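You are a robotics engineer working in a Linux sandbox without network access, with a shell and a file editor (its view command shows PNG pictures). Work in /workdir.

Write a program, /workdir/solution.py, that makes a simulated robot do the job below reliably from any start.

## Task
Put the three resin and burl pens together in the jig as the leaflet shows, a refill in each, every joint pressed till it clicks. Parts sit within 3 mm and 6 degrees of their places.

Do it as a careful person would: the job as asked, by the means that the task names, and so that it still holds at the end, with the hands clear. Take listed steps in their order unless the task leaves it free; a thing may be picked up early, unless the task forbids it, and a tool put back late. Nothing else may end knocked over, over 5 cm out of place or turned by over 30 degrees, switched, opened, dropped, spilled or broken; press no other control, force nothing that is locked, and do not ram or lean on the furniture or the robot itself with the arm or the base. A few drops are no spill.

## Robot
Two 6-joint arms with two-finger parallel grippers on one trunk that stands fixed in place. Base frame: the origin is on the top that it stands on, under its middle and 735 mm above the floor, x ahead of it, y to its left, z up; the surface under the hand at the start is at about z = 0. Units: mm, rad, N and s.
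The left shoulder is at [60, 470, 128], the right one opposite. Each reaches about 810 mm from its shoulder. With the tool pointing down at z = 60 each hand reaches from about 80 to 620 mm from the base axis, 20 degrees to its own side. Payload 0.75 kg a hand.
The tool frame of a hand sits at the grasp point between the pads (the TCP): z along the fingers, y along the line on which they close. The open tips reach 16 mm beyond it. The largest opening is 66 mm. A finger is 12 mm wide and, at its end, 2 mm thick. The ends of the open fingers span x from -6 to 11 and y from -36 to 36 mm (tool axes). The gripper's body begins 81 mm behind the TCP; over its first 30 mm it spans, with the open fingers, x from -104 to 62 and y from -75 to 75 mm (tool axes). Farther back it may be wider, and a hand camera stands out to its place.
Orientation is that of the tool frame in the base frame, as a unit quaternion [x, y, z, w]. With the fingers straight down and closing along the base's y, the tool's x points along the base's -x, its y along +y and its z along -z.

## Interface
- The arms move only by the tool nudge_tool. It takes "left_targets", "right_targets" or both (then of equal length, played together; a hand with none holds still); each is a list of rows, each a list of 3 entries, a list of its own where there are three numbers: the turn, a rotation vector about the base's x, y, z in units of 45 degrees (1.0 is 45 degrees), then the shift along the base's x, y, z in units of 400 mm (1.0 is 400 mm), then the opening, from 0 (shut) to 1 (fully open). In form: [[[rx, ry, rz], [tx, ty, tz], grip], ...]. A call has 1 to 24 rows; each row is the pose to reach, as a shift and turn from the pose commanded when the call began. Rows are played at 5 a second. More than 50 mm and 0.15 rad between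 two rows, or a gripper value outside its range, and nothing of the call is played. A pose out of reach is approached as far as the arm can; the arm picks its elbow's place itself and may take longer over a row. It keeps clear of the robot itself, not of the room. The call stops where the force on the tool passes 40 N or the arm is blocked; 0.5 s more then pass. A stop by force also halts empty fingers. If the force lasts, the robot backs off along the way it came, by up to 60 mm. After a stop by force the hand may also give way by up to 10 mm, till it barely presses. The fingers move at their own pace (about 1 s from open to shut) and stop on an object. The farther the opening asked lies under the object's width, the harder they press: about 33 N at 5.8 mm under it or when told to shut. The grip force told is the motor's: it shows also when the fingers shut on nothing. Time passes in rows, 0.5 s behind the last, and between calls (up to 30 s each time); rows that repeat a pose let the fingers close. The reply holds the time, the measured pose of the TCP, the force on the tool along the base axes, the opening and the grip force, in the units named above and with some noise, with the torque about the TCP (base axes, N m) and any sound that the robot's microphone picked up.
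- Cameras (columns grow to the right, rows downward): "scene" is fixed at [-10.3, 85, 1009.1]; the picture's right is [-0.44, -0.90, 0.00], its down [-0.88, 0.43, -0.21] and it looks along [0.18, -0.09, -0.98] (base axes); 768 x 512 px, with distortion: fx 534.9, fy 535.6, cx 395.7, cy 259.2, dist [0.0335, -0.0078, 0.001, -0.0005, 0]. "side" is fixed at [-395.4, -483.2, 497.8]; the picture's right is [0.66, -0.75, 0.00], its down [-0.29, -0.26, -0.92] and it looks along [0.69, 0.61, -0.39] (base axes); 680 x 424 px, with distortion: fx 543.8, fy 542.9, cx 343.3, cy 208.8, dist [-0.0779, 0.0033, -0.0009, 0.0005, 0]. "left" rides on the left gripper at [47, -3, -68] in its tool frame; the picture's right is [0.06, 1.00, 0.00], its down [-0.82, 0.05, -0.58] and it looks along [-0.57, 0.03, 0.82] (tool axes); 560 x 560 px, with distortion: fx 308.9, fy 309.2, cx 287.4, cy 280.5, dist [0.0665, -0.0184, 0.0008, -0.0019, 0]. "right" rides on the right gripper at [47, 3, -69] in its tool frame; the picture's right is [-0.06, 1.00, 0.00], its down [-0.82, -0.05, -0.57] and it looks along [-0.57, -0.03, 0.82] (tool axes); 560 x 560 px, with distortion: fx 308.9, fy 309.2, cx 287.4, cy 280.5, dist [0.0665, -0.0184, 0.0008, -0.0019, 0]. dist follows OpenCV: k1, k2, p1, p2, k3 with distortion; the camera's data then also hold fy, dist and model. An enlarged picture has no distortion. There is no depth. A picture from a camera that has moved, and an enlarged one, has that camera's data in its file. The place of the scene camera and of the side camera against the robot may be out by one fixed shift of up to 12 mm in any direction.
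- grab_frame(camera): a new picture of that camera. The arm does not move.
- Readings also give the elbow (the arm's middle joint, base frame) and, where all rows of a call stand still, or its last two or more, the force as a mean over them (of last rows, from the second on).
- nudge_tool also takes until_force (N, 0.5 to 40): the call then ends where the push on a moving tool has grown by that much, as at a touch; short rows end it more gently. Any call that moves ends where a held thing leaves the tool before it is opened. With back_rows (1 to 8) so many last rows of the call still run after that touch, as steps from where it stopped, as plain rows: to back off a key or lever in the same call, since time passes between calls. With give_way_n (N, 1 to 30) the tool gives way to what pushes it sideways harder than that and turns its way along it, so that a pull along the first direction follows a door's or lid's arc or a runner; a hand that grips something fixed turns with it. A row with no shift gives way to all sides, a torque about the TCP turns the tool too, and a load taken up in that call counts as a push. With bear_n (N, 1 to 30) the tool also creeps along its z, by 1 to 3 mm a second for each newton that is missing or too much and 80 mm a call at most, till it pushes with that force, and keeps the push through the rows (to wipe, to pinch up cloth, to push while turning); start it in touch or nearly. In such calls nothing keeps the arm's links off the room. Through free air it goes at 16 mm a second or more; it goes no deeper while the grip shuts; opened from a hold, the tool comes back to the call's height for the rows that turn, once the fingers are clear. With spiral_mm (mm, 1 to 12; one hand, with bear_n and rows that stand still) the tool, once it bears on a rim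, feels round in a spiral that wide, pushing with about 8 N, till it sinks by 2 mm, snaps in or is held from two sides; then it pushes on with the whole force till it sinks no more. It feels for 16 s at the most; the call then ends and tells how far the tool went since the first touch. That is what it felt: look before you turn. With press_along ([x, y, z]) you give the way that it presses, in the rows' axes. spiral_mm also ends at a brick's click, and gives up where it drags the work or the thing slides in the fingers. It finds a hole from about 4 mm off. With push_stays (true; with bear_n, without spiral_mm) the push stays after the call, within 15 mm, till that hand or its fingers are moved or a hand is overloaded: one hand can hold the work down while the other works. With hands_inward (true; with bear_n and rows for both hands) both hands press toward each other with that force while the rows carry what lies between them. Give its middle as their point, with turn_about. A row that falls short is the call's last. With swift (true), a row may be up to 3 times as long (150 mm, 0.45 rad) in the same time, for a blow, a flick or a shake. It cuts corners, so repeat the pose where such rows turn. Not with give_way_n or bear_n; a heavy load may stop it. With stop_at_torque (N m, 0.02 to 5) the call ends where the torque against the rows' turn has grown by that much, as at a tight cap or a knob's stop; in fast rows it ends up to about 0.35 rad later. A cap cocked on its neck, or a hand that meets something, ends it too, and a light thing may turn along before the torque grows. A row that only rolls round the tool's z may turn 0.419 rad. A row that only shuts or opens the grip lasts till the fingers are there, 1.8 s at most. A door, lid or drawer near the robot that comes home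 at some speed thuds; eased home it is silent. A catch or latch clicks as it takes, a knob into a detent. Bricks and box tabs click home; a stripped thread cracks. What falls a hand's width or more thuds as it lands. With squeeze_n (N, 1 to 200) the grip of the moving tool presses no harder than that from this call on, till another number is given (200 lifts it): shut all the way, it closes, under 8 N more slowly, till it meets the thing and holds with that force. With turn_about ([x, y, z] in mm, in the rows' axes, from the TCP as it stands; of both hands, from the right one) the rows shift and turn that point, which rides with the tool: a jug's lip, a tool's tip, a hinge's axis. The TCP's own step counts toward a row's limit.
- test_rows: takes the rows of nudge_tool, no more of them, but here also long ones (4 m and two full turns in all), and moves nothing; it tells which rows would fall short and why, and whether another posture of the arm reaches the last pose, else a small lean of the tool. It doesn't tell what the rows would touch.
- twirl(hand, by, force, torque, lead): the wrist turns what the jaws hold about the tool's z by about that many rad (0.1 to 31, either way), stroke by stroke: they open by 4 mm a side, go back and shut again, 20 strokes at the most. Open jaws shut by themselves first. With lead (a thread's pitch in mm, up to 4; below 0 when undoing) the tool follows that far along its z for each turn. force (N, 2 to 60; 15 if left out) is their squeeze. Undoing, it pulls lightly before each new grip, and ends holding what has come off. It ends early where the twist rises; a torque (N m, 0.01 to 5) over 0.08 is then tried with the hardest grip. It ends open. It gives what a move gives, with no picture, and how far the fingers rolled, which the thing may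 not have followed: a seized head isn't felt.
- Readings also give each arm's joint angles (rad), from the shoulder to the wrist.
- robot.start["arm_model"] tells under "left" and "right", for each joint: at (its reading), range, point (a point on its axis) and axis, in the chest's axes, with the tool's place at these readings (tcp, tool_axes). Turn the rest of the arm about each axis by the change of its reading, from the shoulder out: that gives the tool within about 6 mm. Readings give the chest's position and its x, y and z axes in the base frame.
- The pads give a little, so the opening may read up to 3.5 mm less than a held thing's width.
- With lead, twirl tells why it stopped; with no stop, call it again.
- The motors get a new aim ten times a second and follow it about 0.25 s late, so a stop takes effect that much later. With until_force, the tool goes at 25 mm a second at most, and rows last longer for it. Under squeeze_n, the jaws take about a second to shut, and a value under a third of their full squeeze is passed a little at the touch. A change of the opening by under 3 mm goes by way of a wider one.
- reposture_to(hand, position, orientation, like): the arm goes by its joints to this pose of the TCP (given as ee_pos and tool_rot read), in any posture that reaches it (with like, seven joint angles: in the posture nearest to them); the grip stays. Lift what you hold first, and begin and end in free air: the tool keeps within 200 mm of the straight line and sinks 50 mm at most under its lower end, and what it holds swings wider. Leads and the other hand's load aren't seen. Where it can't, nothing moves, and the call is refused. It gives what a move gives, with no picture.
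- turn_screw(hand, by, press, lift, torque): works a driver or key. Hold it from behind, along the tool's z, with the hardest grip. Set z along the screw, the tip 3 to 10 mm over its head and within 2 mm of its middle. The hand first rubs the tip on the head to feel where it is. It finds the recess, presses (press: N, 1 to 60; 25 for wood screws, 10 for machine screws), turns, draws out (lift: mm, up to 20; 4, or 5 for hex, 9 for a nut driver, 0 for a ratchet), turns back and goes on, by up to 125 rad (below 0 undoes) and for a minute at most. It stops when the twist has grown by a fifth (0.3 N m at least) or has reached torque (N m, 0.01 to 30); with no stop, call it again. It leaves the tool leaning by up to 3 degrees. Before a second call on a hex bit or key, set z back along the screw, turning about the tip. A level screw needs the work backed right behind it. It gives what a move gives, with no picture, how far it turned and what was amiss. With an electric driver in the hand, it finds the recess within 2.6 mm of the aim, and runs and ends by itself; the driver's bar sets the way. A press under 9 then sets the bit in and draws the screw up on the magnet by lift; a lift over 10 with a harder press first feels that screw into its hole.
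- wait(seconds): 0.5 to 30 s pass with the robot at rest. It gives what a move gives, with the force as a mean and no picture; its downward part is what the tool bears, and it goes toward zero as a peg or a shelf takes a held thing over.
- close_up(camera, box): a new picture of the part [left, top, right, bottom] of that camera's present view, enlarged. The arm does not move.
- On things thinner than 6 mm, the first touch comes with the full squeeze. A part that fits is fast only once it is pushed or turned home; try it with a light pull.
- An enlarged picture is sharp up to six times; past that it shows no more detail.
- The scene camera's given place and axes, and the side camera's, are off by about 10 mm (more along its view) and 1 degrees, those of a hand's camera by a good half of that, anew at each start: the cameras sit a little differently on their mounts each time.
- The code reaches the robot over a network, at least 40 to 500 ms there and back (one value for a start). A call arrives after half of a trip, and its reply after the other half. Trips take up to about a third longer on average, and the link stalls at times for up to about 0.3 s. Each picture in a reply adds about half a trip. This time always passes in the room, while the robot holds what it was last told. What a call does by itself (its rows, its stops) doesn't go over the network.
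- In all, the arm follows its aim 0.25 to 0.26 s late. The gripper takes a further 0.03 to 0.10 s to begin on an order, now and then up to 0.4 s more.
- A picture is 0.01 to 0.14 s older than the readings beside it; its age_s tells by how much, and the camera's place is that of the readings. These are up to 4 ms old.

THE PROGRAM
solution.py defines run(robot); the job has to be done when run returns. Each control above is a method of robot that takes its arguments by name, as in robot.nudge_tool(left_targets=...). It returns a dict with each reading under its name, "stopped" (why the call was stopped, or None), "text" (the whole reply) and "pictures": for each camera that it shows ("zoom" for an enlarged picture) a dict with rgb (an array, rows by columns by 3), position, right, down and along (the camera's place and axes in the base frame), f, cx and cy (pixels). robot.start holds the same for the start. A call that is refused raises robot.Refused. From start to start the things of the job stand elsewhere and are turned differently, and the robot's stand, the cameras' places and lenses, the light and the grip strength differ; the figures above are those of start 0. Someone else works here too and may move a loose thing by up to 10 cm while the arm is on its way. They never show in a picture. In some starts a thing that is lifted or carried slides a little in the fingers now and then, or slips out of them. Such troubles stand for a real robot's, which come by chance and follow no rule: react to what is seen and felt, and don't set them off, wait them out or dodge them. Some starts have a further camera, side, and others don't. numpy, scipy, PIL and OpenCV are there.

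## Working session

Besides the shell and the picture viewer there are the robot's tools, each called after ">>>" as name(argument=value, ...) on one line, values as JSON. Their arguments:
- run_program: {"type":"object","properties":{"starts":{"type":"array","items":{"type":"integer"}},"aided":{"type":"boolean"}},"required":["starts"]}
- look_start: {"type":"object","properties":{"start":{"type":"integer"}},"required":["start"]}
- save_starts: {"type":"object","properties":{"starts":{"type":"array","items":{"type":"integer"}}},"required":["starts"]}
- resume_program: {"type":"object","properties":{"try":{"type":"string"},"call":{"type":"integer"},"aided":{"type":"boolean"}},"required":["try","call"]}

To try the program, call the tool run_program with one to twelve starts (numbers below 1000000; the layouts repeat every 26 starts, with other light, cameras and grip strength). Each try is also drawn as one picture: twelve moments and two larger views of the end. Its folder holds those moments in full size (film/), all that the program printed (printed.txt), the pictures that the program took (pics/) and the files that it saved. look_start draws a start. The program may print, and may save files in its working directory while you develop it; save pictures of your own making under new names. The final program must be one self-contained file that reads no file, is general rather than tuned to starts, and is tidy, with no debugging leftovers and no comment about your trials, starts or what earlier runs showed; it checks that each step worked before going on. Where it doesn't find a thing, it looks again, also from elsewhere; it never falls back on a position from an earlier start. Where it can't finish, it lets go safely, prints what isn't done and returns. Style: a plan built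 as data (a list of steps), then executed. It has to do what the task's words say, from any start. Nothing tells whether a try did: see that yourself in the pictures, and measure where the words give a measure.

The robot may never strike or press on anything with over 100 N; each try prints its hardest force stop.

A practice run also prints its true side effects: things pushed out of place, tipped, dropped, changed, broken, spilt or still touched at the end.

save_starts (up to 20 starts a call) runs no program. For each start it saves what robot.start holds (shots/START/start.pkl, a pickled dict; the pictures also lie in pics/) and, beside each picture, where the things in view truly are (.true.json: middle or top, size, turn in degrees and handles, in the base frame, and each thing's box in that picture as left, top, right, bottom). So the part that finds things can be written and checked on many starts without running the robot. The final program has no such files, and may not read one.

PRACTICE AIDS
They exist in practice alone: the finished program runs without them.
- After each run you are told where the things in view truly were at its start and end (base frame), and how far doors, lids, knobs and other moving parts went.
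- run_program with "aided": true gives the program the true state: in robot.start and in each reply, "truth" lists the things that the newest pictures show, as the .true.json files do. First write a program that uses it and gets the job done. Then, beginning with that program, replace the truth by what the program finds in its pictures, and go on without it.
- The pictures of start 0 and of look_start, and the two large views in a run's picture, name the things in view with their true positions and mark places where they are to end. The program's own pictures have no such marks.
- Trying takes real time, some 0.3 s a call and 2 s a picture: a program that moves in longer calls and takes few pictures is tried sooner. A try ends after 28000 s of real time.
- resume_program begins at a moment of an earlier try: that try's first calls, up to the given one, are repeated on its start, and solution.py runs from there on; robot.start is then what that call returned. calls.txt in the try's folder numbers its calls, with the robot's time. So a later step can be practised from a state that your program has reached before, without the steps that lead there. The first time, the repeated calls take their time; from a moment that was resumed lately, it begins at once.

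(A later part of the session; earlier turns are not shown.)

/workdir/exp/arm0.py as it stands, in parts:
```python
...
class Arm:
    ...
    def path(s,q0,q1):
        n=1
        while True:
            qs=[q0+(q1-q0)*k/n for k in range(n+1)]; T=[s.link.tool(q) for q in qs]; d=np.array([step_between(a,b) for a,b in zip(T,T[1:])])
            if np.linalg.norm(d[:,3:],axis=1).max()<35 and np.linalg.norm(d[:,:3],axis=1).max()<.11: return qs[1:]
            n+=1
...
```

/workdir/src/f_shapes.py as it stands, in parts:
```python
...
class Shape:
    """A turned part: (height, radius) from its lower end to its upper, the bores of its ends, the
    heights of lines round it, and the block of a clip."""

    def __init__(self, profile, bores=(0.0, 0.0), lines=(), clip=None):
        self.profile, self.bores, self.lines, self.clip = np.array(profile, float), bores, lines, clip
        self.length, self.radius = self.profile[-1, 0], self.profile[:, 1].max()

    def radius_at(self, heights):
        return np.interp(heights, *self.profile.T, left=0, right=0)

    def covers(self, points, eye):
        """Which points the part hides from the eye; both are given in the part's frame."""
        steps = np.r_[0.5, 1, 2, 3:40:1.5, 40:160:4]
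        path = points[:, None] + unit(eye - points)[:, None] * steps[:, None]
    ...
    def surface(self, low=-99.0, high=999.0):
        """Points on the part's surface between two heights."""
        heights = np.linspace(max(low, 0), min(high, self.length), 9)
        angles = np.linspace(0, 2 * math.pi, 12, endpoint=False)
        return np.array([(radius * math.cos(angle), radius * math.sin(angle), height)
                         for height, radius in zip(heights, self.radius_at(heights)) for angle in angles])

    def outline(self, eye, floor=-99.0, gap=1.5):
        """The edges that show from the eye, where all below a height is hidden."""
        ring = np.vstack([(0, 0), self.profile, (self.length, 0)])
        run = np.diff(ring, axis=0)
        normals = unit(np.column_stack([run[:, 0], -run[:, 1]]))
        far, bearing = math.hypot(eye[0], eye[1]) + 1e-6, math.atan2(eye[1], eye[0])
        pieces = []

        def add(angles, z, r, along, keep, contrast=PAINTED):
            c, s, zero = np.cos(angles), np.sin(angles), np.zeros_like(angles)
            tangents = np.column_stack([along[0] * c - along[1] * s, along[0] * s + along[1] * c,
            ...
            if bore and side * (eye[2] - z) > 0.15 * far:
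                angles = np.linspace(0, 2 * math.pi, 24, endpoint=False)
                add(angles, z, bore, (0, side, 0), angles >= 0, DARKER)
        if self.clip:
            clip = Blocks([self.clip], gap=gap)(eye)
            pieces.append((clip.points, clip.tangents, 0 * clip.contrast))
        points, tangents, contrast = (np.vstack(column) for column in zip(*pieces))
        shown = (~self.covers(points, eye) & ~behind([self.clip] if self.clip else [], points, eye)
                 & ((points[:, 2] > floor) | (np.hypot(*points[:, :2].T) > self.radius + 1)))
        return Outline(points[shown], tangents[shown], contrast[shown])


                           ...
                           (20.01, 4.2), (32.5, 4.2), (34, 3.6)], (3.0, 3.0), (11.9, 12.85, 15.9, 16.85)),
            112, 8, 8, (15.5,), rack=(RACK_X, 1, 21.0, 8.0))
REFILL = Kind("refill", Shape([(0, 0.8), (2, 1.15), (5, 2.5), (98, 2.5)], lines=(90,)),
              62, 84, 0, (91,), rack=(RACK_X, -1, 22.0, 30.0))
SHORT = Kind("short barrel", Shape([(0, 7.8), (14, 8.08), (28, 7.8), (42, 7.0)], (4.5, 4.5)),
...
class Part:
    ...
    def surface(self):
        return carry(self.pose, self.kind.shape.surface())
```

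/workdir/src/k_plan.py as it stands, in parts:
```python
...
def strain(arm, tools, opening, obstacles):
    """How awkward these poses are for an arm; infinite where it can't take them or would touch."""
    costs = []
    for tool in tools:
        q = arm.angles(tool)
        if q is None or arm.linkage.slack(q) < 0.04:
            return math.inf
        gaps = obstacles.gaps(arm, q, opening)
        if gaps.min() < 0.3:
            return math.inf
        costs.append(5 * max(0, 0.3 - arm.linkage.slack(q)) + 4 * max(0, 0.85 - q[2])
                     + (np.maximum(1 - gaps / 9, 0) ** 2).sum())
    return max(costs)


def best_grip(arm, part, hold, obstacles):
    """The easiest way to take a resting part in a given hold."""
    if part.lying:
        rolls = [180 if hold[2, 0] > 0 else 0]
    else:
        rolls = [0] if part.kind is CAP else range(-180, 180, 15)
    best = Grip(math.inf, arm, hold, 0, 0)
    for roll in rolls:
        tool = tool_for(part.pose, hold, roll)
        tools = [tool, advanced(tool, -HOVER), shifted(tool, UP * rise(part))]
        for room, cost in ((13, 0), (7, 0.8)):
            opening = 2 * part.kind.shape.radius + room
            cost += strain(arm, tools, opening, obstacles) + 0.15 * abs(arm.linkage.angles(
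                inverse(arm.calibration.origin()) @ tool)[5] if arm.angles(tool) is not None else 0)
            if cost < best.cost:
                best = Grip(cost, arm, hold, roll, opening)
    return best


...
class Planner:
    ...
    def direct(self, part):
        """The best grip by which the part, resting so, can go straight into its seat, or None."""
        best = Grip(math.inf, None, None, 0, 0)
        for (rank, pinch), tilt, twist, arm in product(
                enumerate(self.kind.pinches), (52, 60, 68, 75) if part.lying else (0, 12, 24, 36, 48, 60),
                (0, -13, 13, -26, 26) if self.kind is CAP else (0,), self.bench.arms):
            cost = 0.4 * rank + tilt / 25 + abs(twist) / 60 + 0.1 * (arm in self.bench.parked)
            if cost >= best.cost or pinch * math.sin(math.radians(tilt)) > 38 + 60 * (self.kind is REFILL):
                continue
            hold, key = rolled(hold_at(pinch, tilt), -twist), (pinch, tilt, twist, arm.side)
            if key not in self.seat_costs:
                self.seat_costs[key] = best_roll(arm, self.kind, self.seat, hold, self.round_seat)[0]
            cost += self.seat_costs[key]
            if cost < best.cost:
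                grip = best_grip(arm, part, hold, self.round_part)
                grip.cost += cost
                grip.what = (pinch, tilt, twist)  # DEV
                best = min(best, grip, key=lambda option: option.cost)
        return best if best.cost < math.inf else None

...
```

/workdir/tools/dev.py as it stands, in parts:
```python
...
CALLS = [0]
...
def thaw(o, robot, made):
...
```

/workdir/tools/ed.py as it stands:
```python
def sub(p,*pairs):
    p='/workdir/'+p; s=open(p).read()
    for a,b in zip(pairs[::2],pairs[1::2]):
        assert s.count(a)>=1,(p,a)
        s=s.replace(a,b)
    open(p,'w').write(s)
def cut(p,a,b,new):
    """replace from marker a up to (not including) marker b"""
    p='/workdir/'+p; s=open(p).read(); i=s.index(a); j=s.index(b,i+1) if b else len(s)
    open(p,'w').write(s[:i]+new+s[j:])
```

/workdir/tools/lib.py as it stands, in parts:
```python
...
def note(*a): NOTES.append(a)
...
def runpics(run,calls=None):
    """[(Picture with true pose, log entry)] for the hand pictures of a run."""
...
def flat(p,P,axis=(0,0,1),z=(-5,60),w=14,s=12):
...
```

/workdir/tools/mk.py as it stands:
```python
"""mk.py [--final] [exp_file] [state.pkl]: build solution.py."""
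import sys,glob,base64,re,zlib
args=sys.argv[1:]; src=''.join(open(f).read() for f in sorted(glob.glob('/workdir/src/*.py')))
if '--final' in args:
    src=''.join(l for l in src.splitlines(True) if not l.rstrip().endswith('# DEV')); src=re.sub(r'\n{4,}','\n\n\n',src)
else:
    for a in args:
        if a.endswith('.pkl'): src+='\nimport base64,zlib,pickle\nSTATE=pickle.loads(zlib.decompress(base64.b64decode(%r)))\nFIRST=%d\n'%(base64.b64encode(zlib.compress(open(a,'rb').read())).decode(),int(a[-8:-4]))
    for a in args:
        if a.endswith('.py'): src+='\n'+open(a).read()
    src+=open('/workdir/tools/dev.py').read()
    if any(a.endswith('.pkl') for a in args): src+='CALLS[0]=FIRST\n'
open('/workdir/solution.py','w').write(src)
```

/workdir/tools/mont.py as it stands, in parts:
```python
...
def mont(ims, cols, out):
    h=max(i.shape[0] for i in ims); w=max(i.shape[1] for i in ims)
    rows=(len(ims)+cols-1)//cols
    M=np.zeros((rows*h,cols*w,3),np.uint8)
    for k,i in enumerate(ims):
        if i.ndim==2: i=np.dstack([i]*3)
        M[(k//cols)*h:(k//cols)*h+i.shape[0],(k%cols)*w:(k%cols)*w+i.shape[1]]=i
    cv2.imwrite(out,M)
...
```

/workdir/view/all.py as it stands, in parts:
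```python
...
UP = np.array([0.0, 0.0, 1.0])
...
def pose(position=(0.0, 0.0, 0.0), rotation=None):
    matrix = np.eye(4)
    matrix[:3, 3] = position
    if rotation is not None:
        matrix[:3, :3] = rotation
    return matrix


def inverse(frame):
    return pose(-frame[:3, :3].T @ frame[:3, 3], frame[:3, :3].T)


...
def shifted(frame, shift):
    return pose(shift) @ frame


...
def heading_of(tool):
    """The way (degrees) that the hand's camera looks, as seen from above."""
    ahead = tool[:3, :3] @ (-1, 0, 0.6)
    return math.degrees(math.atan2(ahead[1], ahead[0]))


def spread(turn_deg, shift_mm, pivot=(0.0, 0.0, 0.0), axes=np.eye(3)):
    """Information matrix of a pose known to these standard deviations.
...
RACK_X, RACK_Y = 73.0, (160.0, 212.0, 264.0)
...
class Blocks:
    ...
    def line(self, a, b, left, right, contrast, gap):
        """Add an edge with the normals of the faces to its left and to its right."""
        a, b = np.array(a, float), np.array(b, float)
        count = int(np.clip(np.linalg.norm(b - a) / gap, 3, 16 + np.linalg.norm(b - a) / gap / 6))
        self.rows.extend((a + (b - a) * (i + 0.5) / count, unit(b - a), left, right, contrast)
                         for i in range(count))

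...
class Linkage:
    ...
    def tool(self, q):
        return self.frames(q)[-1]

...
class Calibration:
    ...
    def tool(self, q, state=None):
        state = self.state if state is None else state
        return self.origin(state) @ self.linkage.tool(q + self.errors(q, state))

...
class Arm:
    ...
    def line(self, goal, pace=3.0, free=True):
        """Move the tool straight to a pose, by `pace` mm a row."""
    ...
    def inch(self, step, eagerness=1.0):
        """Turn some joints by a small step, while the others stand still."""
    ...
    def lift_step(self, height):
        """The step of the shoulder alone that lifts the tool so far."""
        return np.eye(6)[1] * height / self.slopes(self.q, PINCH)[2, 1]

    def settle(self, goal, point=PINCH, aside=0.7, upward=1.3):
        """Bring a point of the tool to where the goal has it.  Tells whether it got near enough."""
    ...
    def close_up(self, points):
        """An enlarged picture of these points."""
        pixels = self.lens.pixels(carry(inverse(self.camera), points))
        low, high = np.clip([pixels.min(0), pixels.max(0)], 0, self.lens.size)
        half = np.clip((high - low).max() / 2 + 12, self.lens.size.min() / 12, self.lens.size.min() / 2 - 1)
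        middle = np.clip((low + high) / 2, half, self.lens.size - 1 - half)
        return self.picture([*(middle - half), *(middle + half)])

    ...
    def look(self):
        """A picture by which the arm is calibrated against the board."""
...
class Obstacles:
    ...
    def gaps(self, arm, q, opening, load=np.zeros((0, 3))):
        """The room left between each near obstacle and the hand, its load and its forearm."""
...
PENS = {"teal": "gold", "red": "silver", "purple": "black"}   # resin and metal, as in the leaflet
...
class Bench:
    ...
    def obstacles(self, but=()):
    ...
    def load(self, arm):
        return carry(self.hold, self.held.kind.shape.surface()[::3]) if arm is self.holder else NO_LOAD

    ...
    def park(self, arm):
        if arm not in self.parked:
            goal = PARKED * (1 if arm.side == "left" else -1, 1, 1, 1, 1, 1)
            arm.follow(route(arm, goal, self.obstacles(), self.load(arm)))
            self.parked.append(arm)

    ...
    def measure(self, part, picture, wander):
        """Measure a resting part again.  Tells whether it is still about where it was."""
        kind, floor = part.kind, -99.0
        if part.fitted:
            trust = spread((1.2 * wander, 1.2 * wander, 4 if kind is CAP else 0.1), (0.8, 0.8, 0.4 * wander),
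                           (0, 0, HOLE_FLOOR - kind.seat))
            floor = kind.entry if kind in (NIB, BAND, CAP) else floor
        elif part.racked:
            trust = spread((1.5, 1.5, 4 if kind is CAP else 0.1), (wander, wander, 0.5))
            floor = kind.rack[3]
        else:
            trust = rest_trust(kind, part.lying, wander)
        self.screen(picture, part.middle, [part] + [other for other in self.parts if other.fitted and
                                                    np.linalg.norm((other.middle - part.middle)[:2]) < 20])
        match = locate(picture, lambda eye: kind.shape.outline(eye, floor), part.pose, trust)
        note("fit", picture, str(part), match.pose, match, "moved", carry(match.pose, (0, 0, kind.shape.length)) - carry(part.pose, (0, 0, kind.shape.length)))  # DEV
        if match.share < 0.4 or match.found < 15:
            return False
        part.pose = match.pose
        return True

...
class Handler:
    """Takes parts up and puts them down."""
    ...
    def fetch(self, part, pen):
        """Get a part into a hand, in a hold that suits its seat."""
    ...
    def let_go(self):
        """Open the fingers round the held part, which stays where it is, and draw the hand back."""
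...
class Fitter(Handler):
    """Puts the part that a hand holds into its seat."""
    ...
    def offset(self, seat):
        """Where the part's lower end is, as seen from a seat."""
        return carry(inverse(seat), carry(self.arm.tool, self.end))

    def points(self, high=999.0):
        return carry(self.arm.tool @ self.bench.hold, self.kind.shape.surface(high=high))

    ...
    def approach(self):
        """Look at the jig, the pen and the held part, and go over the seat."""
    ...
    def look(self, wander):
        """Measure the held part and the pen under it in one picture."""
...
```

View /workdir/view/m.png

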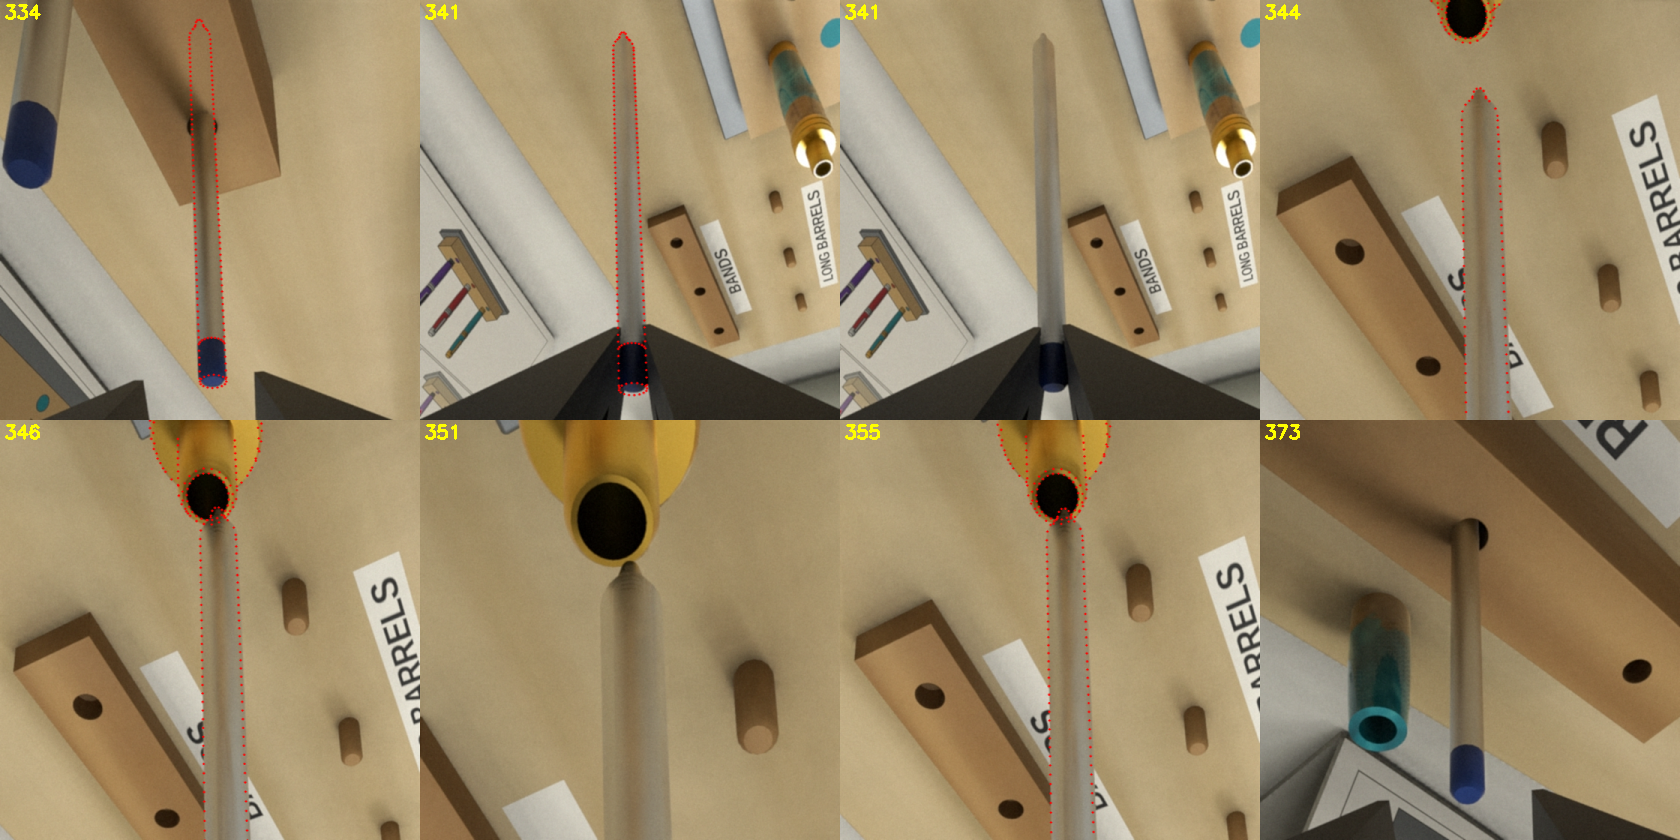

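```bash
cd /workdir && cat > /tmp/a.py <<'EOF'
import sys; sys.path.insert(0,'/workdir/tools')
from lib import *
ims=[]
for run,calls in (('028_start0',{334,341,344,351,373}),('020_start0',{327,330}),('025_start0',{112})):
    last=None
    for p,e in runpics(run):
        for n,T in e['fits']:
            if 'refill' in n: last=(n,inverse(e['tool'])@T if 'held' in n else T)
        if e['call'] in calls:
            n,T=last; held='held' in n
            if held: T=e['tool']@T
            d=p.pose[:3,3]-T[:3,3]; print(e['call'],n,'elev tip',np.degrees(np.arctan2(d@T[:3,2],np.linalg.norm(np.cross(d,T[:3,2])))).round())
            if held: ims.append(flat(p,T[:3,3],T[:3,2],z=(-4,12),w=4,s=36))
            if not held or e['call'] in(341,327): ims.append(flat(p,T[:3,3],T[:3,2],z=(86,102),w=4,s=36))
mont(ims,5,'/workdir/view/m.png')
EOF
python3 /tmp/a.py; python3 - <<'EOF'
import json
print([t for t in json.load(open('/workdir/shots/3/pics/000_scene.true.json'))['things'] if 'refill' in t['name']][0])
EOF
```

```text
334 teal refill elev tip 57.0
341 held teal refill elev tip 60.0
344 held teal refill elev tip 59.0
351 held teal refill elev tip 59.0
373 red refill elev tip 64.0
327 held teal refill elev tip 59.0
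330 held teal refill elev tip 59.0
112 teal refill elev tip 77.0
{'name': 'ink refill', 'centre': [362.0, -136.0, 71.0], 'size': [5.0, 5.0, 98.0], 'yaw': -90.0, 'tilt': 2, 'foot_top_z': [22.0, 120.0], 'box': [390, 125, 392, 140]}
```

View /workdir/view/m.png

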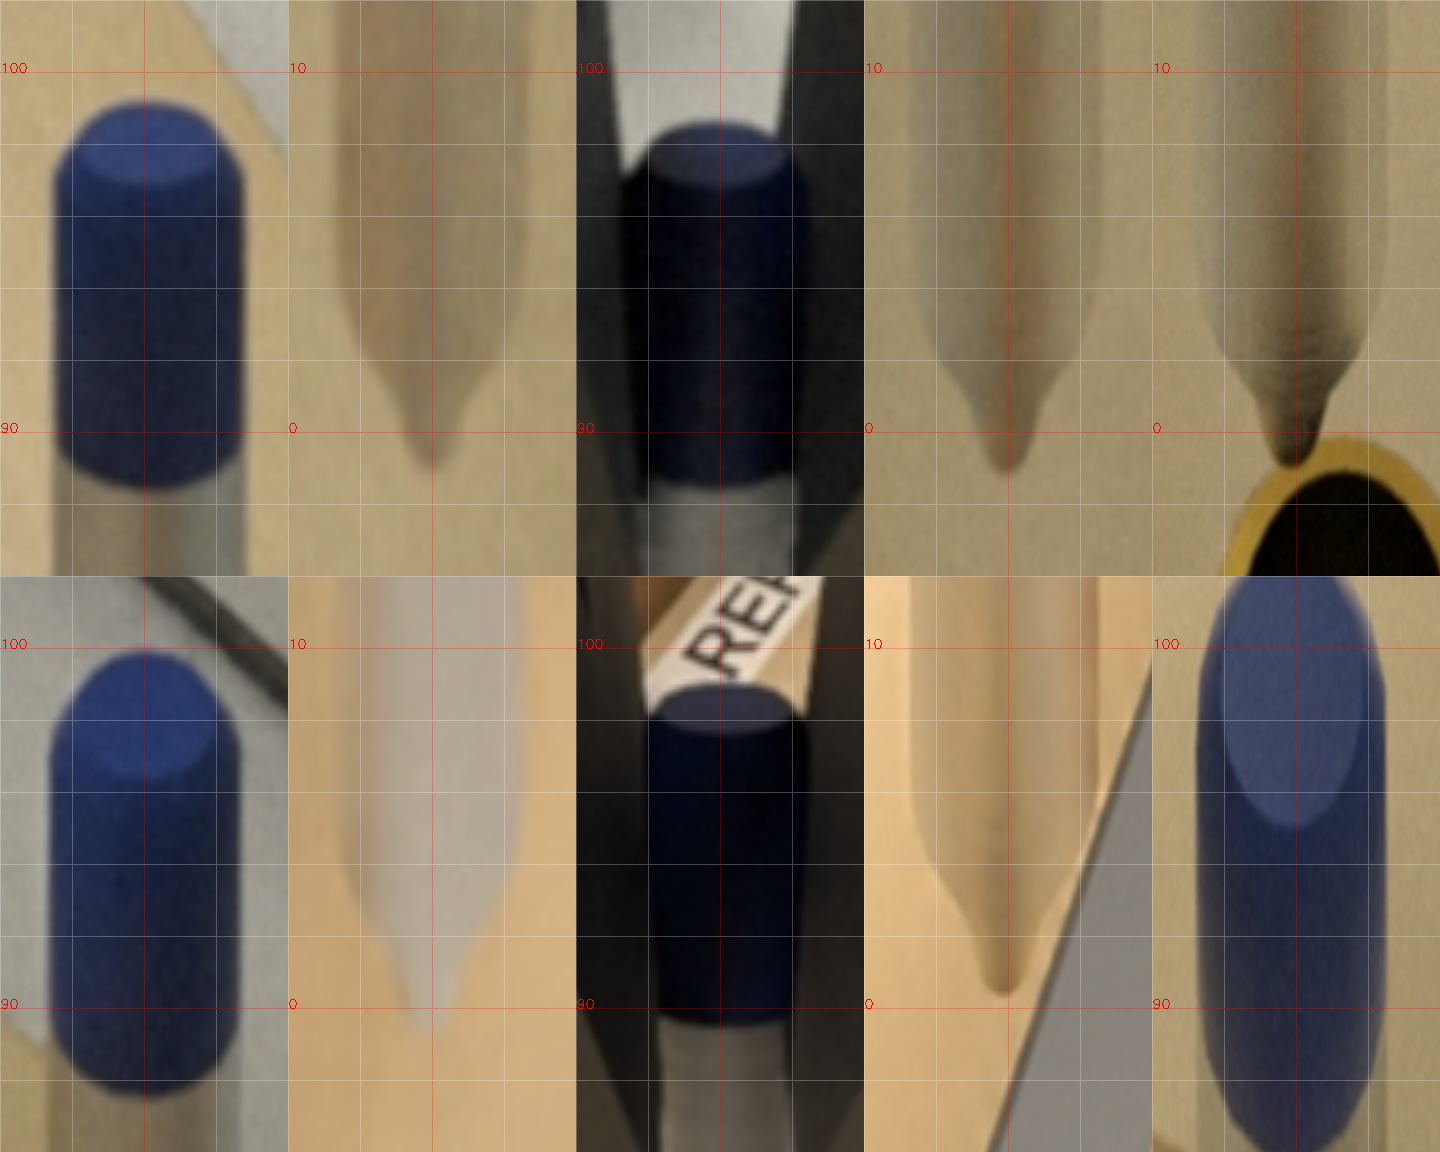

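```bash
cd /workdir && python3 - <<'EOF'
import sys; sys.path.insert(0,'tools')
from ed import *
sub('src/f_shapes.py','''    heights of lines round it, and the block of a clip."""

    def __init__(self, profile, bores=(0.0, 0.0), lines=(), clip=None):
        self.profile, self.bores, self.lines, self.clip = np.array(profile, float), bores, lines, clip
''','''    heights of lines round it, the block of a clip, and the heights between which it mirrors."""

    def __init__(self, profile, bores=(0.0, 0.0), lines=(), clip=None, mirrors=(0, 0)):
        self.profile, self.bores, self.lines, self.clip = np.array(profile, float), bores, lines, clip
        self.mirrors = mirrors
''','''                 & ((points[:, 2] > floor) |''','''                 & ((points[:, 2] <= self.mirrors[0]) | (points[:, 2] >= self.mirrors[1]))
                 & ((points[:, 2] > floor) |''',
'''Shape([(0, 0.8), (2, 1.15), (5, 2.5), (98, 2.5)], lines=(90,)),
              62, 84, 0, (91,),''','''Shape([(0, 0.5), (3.5, 1.2), (5.3, 2.6), (90, 2.6), (97.3, 2.6), (98, 1.9)],
                              lines=(90,), mirrors=(9, 90)),
              62, 84, 0, (70, 50, 40),''','112, 8, 8, (15.5,)','112, 8, 8, (15.5, 18)',
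'''    def outline(self, eye, floor=-99.0, gap=1.5):
        """The edges that show from the eye, where all below a height is hidden."""
''','''    def outline(self, eye, floor=-99.0):
        """The edges that show from the eye, where all below a height is hidden."""
        gap = min(1.5, self.radius / 4)
''')
sub('src/k_plan.py','> 38 + 60 * (self.kind is REFILL)','> 42',
'''        gaps = obstacles.gaps(arm, q, opening)
''','''        gaps = obstacles.gaps(arm, q, opening)
''','''                     + (np.maximum(1 - gaps / 9, 0) ** 2).sum())''','''                     + (np.maximum(1 - gaps / 9, 0) ** 2 + 2 * np.maximum(1 - gaps / 3, 0) ** 2).sum())''',
'''            cost += strain(arm, tools, opening, obstacles) + 0.15''','''            cost += max(strain(arm, tools, opening, obstacles),
                        strain(arm, tools[:1], opening - room, obstacles)) + 0.15''')
sub('src/j_bench.py','''        elif part.racked:
''','''        elif part.racked and kind is REFILL:
            trust = spread((1.5, 1.5, 0.1), (0.4, 0.4, 0.3), (0, 0, kind.rack[3] / 2))
        elif part.racked:
''')
EOF
cat > exp/r5.py <<'EOF'
def run(robot):
    bench = thaw(STATE, robot, {})
    for p in bench.parts:
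        if p.kind is REFILL: p.pose = pose((RACK_X, -RACK_Y[list(PENS).index(p.colour)], 22))
    for pen in PENS:
        part = bench.part(REFILL, pen)
        Handler(bench).fetch(part, pen); note("checkpoint", bench, "held")
        f = Fitter(bench, pen); arm = f.arm; f.approach()
        f.points = lambda high=0: Fitter.points(f)
        d = np.array([math.cos(math.radians(heading_of(arm.tool))), math.sin(math.radians(heading_of(arm.tool))), 0]); n = np.cross(UP, d)
        def at(h, o): return shifted(f.tool(f.seat, 84 + h), o*d)
        f.look(1.0); res = []
        for o in (2.8, 2.0, 1.2, -1.2, -2.0, -2.8, 0):
            arm.line(at(6, o), 2)
            if o in (2.8, -1.2, 0): f.look(0.5)
            arm.settle(at(3, o), f.end, 0.5, 1.8); a = f.offset(f.seat)
            arm.inch(arm.lift_step(84 - 6 - a[2])); b = f.offset(f.seat)
            print('TRY', pen, o, 'before', np.array([a@d, a@n, a[2]-84]), 'after', np.array([b@d, b@n, b[2]-84]))
            if o: arm.inch(arm.lift_step(84 + 6 - b[2]))
        arm.line(f.tool(f.upright, 84-26), 1.5, free=False); print('TRY lowered', f.offset(f.upright), CALLS[0])
        part.fitted = True; f.let_go(); part.pose = f.seat
        bench.measure(part, arm.close_up(np.vstack([f.base.surface(), part.middle + 49 * UP])), 1.5)
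        bench.measure(f.base, arm.close_up(f.base.surface()), 1.5)
    for arm in bench.arms: bench.park(arm)
EOF
python3 tools/mk.py exp/r5.py runs/028_start0/state_0326.pkl
```

```text
(no output)
```

>>> resume_program(try="028_start0", call=326)

```text
start 0: the program ran to its end; ended at 941 s after 182 calls; force stops 0; side effects: none; picture: runs/029_start0/film.png
truly, at the start (base frame, mm): gold nib middle [217.0, 185.0, 41.0], turned -90.0 degrees; ink refill middle [363.0, -136.0, 71.0], turned -90.0 degrees; silver nib middle [217.0, 237.0, 41.0], turned -90.0 degrees; ink refill middle [364.0, -188.0, 71.0], turned -90.0 degrees; black nib middle [217.0, 289.0, 41.0], turned -90.0 degrees; ink refill middle [364.0, -239.0, 71.0], turned -90.0 degrees; long teal barrel middle [118.0, 171.0, 29.0], turned -33.0 degrees; gold band middle [363.0, 289.0, 38.0], turned -90.0 degrees; short teal barrel middle [410.0, -177.0, 39.0], turned 100.0 degrees; gold clip cap middle [215.0, -187.0, 46.0], turned -90.0 degrees; long red barrel middle [422.0, 290.0, 47.0], turned 25.0 degrees; silver band middle [363.0, 185.0, 38.0], turned -90.0 degrees; short red barrel middle [279.0, -313.0, 21.0], turned 137.0 degrees; silver clip cap middle [215.0, -239.0, 46.0], turned -90.0 degrees; long purple barrel middle [167.0, 58.0, 29.0], turned -35.0 degrees; black band middle [363.0, 237.0, 38.0], turned -90.0 degrees
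truly, at the end (base frame, mm): gold nib middle [271.0, 87.0, 49.0], turned -96.0 degrees; ink refill middle [271.0, 86.0, 111.0], turned -28.0 degrees; silver nib middle [271.0, 25.0, 49.0], turned -99.0 degrees; ink refill middle [236.0, -27.0, 55.0], turned 3.0 degrees; black nib middle [271.0, -37.0, 49.0], turned -118.0 degrees; ink refill middle [364.0, -239.0, 71.0], turned -90.0 degrees; long teal barrel middle [271.0, 87.0, 91.0], turned -26.0 degrees; gold band middle [271.0, 87.0, 129.0], turned -126.0 degrees; short teal barrel middle [410.0, -177.0, 39.0], turned 100.0 degrees; gold clip cap middle [215.0, -187.0, 46.0], turned -90.0 degrees; long red barrel middle [272.0, 29.0, 91.0], turned -13.0 degrees; silver band middle [273.0, 32.0, 128.0], turned -115.0 degrees; short red barrel middle [279.0, -313.0, 21.0], turned 137.0 degrees; silver clip cap middle [215.0, -239.0, 46.0], turned -90.0 degrees; long purple barrel middle [271.0, -37.0, 91.0], turned -53.0 degrees; black band middle [271.0, -37.0, 129.0], turned -115.0 degrees
TRY teal 0 before [-0.2 -0.3  2.6] after [-0.1 -1.2 -0.4]
TRY lowered [ 0.1  0.5 68.7] 400
TRY red 2.8 before [3.2 0.1 4.2] after [ 3.5  0.5 -0.2]
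TRY red 2.0 before [ 2.4 -0.2  2.2] after [ 2.7 -0.  -0.3]
TRY red 1.2 before [1.3 0.1 3.7] after [ 1.9  0.1 -0.2]
TRY red -1.2 before [-1.4  0.1  2.2] after [-1.9  0.  -3.7]
TRY red -2.0 before [-1.6 -0.5  4.6] after [-1.8 -0.7 -4.2]
TRY red -2.8 before [-3.2 -0.3  3.6] after [-2.4 -0.2 -1.7]
TRY red 0 before [ 0.4 -0.3  1.7] after [ 0.3 -0.3 -0.3]
TRY lowered [ 1.7  7.4 82.9] 497
Traceback (most recent call last):
<run_path>.Trouble: it is not where it was
```

```bash
cd /workdir; grep -v "settle" runs/029_start0/out.txt | cut -c1-160 | head -70
```

```text
   take teal refill right (70, 36, 0) roll 15 cost 1.73
   look 332 right 200/206 [-0.1 -0.   0. ] [-0.2  0.5 -0. ]
   fit 332 teal refill 67/112 [  73.2 -159.7   22. ] axis [-0.8 -1.6] moved [-1.2 -2.4 -0.1]
   fit 334 teal refill 52/109 [  73.1 -159.9   22.3] axis [-0.1 -1.2] moved [1.1 0.4 0.3]
   width 3.9 hold error [0.1 0.2 1.3]
== checkpoint 338 held cpu 3
   put roll 70 cost 0.0
   look 340 right 285/321 [ 0.  0. -0.] [ 0.3 -0.2  0.1]
   fit 341 held teal refill 81/105 [ 29.2 -19.2 203.4] axis [ 4.1 11.1] change [ 0.1 -0.  -0. ] [-1.3  0.2 -0.5]
   fit 341 jig 53/64 [-0.1  0.2  0.1] axis [-0.  0.] -0.0
   fit 342 gold band 150/172 [-19.4  62.4 111.5] axis [-0.1  0.1] moved [-0.  -0.1 -0.1]
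   put roll 70 cost 0.0
   fit 344 held teal refill 83/105 [-20.8  66.8 154.5] axis [0.1 0.1] change [-0.   0.1  0. ] [-0.  -0.1 -0.1]
   fit 344 gold band 68/101 [-19.6  62.6 111.4] axis [-0.1  0.1] moved [-0.2  0.1 -0.1]
   fit 346 held teal refill 83/105 [-18.6  67.3 150.4] axis [ 0.1 -0.1] change [-0.  0.  0.] [ 0. -0. -0.]
   fit 346 gold band 76/105 [-19.3  62.6 111.4] axis [0.  0.1] moved [ 0.3 -0.  -0. ]
TRY teal 2.8 before [ 2.9 -0.2  3.8] after [ 2.7  1.  -0.3]
TRY teal 2.0 before [ 2.4 -0.3  2.5] after [ 2.5 -0.5 -0.3]
TRY teal 1.2 before [ 1.2 -0.6  2.8] after [ 2.1 -0.4 -0.3]
   fit 376 held teal refill 76/105 [-20.7  62.8 149.1] axis [ 0.2 -0. ] change [ 0. -0. -0.] [ 0.  0. -0.]
   fit 376 gold band 95/142 [-19.5  62.3 111.4] axis [0. 0.] moved [-0.2 -0.4 -0. ]
TRY teal -1.2 before [-1.3 -0.   3.6] after [-0.3  0.8 -0.6]
TRY teal -2.0 before [-2.1  0.1  4. ] after [-3.4 -0.5 -0.2]
TRY teal -2.8 before [-2.8 -0.3  4.5] after [-2.9 -1.  -1.7]
   fit 388 held teal refill 81/105 [-18.9  62.7 156.8] axis [-0.2 -0.4] change [-0.  0.  0.] [-0.1 -0.   0. ]
   fit 388 gold band 75/110 [-19.3  62.7 111.4] axis [0.1 0.1] moved [ 0.2  0.5 -0. ]
TRY teal 0 before [-0.2 -0.3  2.6] after [-0.1 -1.2 -0.4]
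TRY lowered [ 0.1  0.5 68.7] 400
   fit 403 teal refill 41/83 [-19.4  62.5  61.9] axis [0.2 0.4] moved [0.2 0.3 0.5]
   fit 404 gold band 128/172 [-19.5  62.3 111.5] axis [ 0.  -0.1] moved [-0.2 -0.5  0.1]
   take red refill right (50, 12, 0) roll 60 cost 0.94
   look 408 right 123/142 [0. 0. 0.] [ 0.3 -0.5 -0. ]
   fit 408 red refill 67/111 [  72.7 -211.7   22. ] axis [ 1.6 -1.7] moved [ 2.4 -2.5 -0.1]
   tight route -0.493378350693062
   fit 410 red refill 56/107 [  72.8 -211.7   22.2] axis [ 1.6 -1.8] moved [ 0.  -0.3  0.2]
   width 3.9 hold error [ 0.4  0.3 -0.4]
== checkpoint 415 held cpu 5
   put roll 70 cost 0.03
   look 417 right 155/192 [-0.  -0.1 -0.1] [-0.3  0.3  0. ]
   fit 418 held red refill 78/105 [-80.5   5.1 223.4] axis [0.2 0.2] change [-0.1  0.   0. ] [-0.6  0.1 -0.1]
   fit 418 jig 107/113 [ 0.2  0.1 -0.1] axis [-0. -0.] -0.1
   fit 419 silver band 153/178 [-19.    0.2 111.9] axis [-0.2 -0.1] moved [-0.2 -0.3  0.1]
   put roll 70 cost 0.0
   fit 421 held red refill 80/105 [-19.    1.4 165.6] axis [0.2 0.1] change [ 0.   0.1 -0. ] [-0.1  0.  -0.1]
   fit 421 silver band 133/182 [-19.    0.2 111.8] axis [-0.2 -0.1] moved [-0.  0. -0.]
   fit 423 held red refill 82/105 [-17.8   2.2 151. ] axis [-0.1 -0.1] change [ 0.  -0.1 -0. ] [ 0.1 -0.  -0. ]
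   fit 423 silver band 129/179 [-19.    0.2 111.8] axis [-0.2 -0.2] moved [ 0. -0. -0.]
TRY red 2.8 before [3.2 0.1 4.2] after [ 3.5  0.5 -0.2]
TRY red 2.0 before [ 2.4 -0.2  2.2] after [ 2.7 -0.  -0.3]
TRY red 1.2 before [1.3 0.1 3.7] after [ 1.9  0.1 -0.2]
   fit 449 held red refill 80/105 [-20.3  -0.8 150.7] axis [-0.1 -0. ] change [0.  0.2 0. ] [-0.2 -0.  -0. ]
   fit 449 silver band 132/171 [-19.    0.3 111.8] axis [-0.2 -0.1] moved [-0.   0.1 -0. ]
TRY red -1.2 before [-1.4  0.1  2.2] after [-1.9  0.  -3.7]
TRY red -2.0 before [-1.6 -0.5  4.6] after [-1.8 -0.7 -4.2]
TRY red -2.8 before [-3.2 -0.3  3.6] after [-2.4 -0.2 -1.7]
   fit 484 held red refill 80/105 [-19.8   0.2 155.4] axis [-0.4 -0.9] change [-0.  -0.2 -0. ] [0.2 0.  0.1]
   fit 484 silver band 143/178 [-18.9   0.1 111.8] axis [-0.2 -0.3] moved [ 0.2 -0.3 -0. ]
TRY red 0 before [ 0.4 -0.3  1.7] after [ 0.3 -0.3 -0.3]
TRY lowered [ 1.7  7.4 82.9] 497
   ! call 498 ["right hand out of reach, approached as far as the arm can: row 1 (row 1: the arm can't take that pose from this posture; short by 0.0 mm and 0.0
   fit 501 red refill 50/97 [-19.1   1.1  62. ] axis [-0.4  0.8] moved [-0.7  2.6  0.2]
   fit 502 silver band 145/174 [-17.3   6.2 112. ] axis [1.1 4.2] moved [2.4 8.7 0.1]
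   take purple refill right (70, 0, 0) roll 45 cost 0.09
   look 506 right 173/190 [-0. -0.  0.] [ 0.   0.1 -0.2]
   fit 506 purple refill 69/111 [  72.7 -263.9   22. ] axis [ 1.5 -0.5] moved [ 2.3 -0.7 -0. ]
   fit 508 purple refill 37/112 [  72.9 -263.9   22.1] axis [ 1.3 -0.3] moved [-0.2  0.3  0.1]
Traceback (most recent call last):
  File "solution.py", line 2069, in run
    try: _run(Counted(robot))
         ~~~~^^^^^^^^^^^^^^^^
```

```bash
cd /workdir && ls && ls runs | tail -8 && wc -l src/*.py && cat tools/mk.py && cat tools/dev.py
```

```text
exp
pics
runs
shots
solution.py
src
src_old
start0
tools
view
025_start0
026_start0
027_start0
028_start0
028_start1
028_start2
028_start3
029_start0
  120 src/a_geometry.py
  211 src/b_picture.py
  148 src/c_board.py
  133 src/d_kinematics.py
   30 src/e_fingers.py
  128 src/f_shapes.py
  260 src/g_arm.py
  122 src/h_sight.py
  104 src/i_space.py
  303 src/j_bench.py
  140 src/k_plan.py
  237 src/l_work.py
   37 src/m_run.py
 1973 total
"""mk.py [--final] [exp_file] [state.pkl]: build solution.py."""
import sys,glob,base64,re,zlib
args=sys.argv[1:]; src=''.join(open(f).read() for f in sorted(glob.glob('/workdir/src/*.py')))
if '--final' in args:
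    src=''.join(l for l in src.splitlines(True) if not l.rstrip().endswith('# DEV')); src=re.sub(r'\n{4,}','\n\n\n',src)
else:
    for a in args:
        if a.endswith('.pkl'): src+='\nimport base64,zlib,pickle\nSTATE=pickle.loads(zlib.decompress(base64.b64decode(%r)))\nFIRST=%d\n'%(base64.b64encode(zlib.compress(open(a,'rb').read())).decode(),int(a[-8:-4]))
    for a in args:
        if a.endswith('.py'): src+='\n'+open(a).read()
    src+=open('/workdir/tools/dev.py').read()
    if any(a.endswith('.pkl') for a in args): src+='CALLS[0]=FIRST\n'
open('/workdir/solution.py','w').write(src)


# ---- development hooks
import pickle, time
np.set_printoptions(suppress=True, linewidth=250, precision=1)
LOG = []
CALLS = [0]
def extra(r): return [x for x in r['text'].split('\n') if not x.startswith(('time','left_','right_','chest','left joints','right joints'))]
def note(kind, *a):
    if kind == 'play':
        arm, r, batch = a
        LOG.append(dict(kind='move', hand=arm.side, call=CALLS[0], cmd=batch[-1], q=arm.q, text=r['text'], width=arm.width, tool=arm.tool))
        if extra(r) or r['stopped']: print('   ! call', CALLS[0], extra(r), r['stopped'])
    elif kind == 'picture':
        arm, p, box = a
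        p.entry = dict(kind='pic', hand=arm.side, call=CALLS[0], q=arm.q, pose=p.pose, told=p.told, tool=arm.tool, width=arm.width, box=box, mount=arm.calibration.mount(), fits=[], balance=arm.balance); LOG.append(p.entry)
    elif kind == 'look':
        arm, p, m, e = a
        p.entry.update(balance=arm.balance, pose=p.pose, tool=arm.tool, mount=arm.calibration.mount())
        print(f'   look {CALLS[0]} {arm.side} {m.found}/{m.expected}', np.round(np.degrees(e[:3]), 1), np.round(e[3:], 1))
    elif kind == 'fit':
        p, name, T, m = a[:4]
        if hasattr(p, 'entry'): p.entry['fits'].append((name, T))
        print(f'   fit {CALLS[0]} {name} {m.found}/{m.expected}', T[:3, 3], 'axis', np.degrees(T[:2, 2]), *a[4:])
    elif kind == 'learn':
        LOG.append(dict(kind='learn', hand=a[0].side, call=CALLS[0], q=a[0].q, direction=a[1], trailed=a[2], moved=a[3], predicted=a[4], start=a[5]))
    elif kind == 'settle':
        print('   settle', CALLS[0], a[0])
    elif kind == 'checkpoint':
        checkpoint(*a)
    else:
        print('  ', kind, *a)
def freeze(o, seen):
    if isinstance(o, Counted): return ('@robot',)
    if isinstance(o, Kind): return ('@kind', o.name)
    if type(o).__name__ in globals() and isinstance(globals()[type(o).__name__], type) and hasattr(o, '__dict__') and not isinstance(o, np.ndarray):
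        if id(o) in seen: return ('@ref', id(o))
        seen.add(id(o))
        return ('@obj', type(o).__name__, id(o), {k: freeze(v, seen) for k, v in o.__dict__.items() if not (isinstance(o, Picture) and k in ('rgb', 'smooth', 'hidden', 'entry', 'edge_maps'))})
    if isinstance(o, dict): return {k: freeze(v, seen) for k, v in o.items()}
    if isinstance(o, list): return [freeze(v, seen) for v in o]
    if isinstance(o, tuple): return ('@tuple', [freeze(v, seen) for v in o])
    return o
def thaw(o, robot, made):
    if isinstance(o, tuple):
        if o[0] == '@robot': return robot
        if o[0] == '@kind': return next(k for k in (NIB, LONG, BAND, REFILL, SHORT, CAP) if k.name == o[1])
        if o[0] == '@ref': return made[o[1]]
        if o[0] == '@tuple': return tuple(thaw(v, robot, made) for v in o[1])
        x = made[o[2]] = object.__new__(globals()[o[1]]); x.__dict__.update({k: thaw(v, robot, made) for k, v in o[3].items()}); return x
    if isinstance(o, dict): return {k: thaw(v, robot, made) for k, v in o.items()}
    if isinstance(o, list): return [thaw(v, robot, made) for v in o]
    return o
def checkpoint(bench, tag=''):
    pickle.dump(freeze(bench, set()), open(f'state_{CALLS[0]:04d}.pkl', 'wb')); print('== checkpoint', CALLS[0], tag, 'cpu', round(time.process_time()))
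class Counted:
    def __init__(s, robot): s.robot = robot; s.start = robot.start; s.Refused = robot.Refused
    def __getattr__(s, name):
        def call(**kw):
            CALLS[0] += 1
            return getattr(s.robot, name)(**kw)
        return call
_run = run
def run(robot):
    import sys, traceback, io
    out, sys.stdout = sys.stdout, open('out.txt', 'w')
    try: _run(Counted(robot))
    except Exception: traceback.print_exc(file=sys.stdout)
    finally:
        sys.stdout.close(); sys.stdout = out; pickle.dump(LOG, open('log.pkl', 'wb'))
        lines = open('out.txt').read().splitlines()
        print('\n'.join([l for l in lines if not l.startswith((' ', '=='))][-12:]))
```

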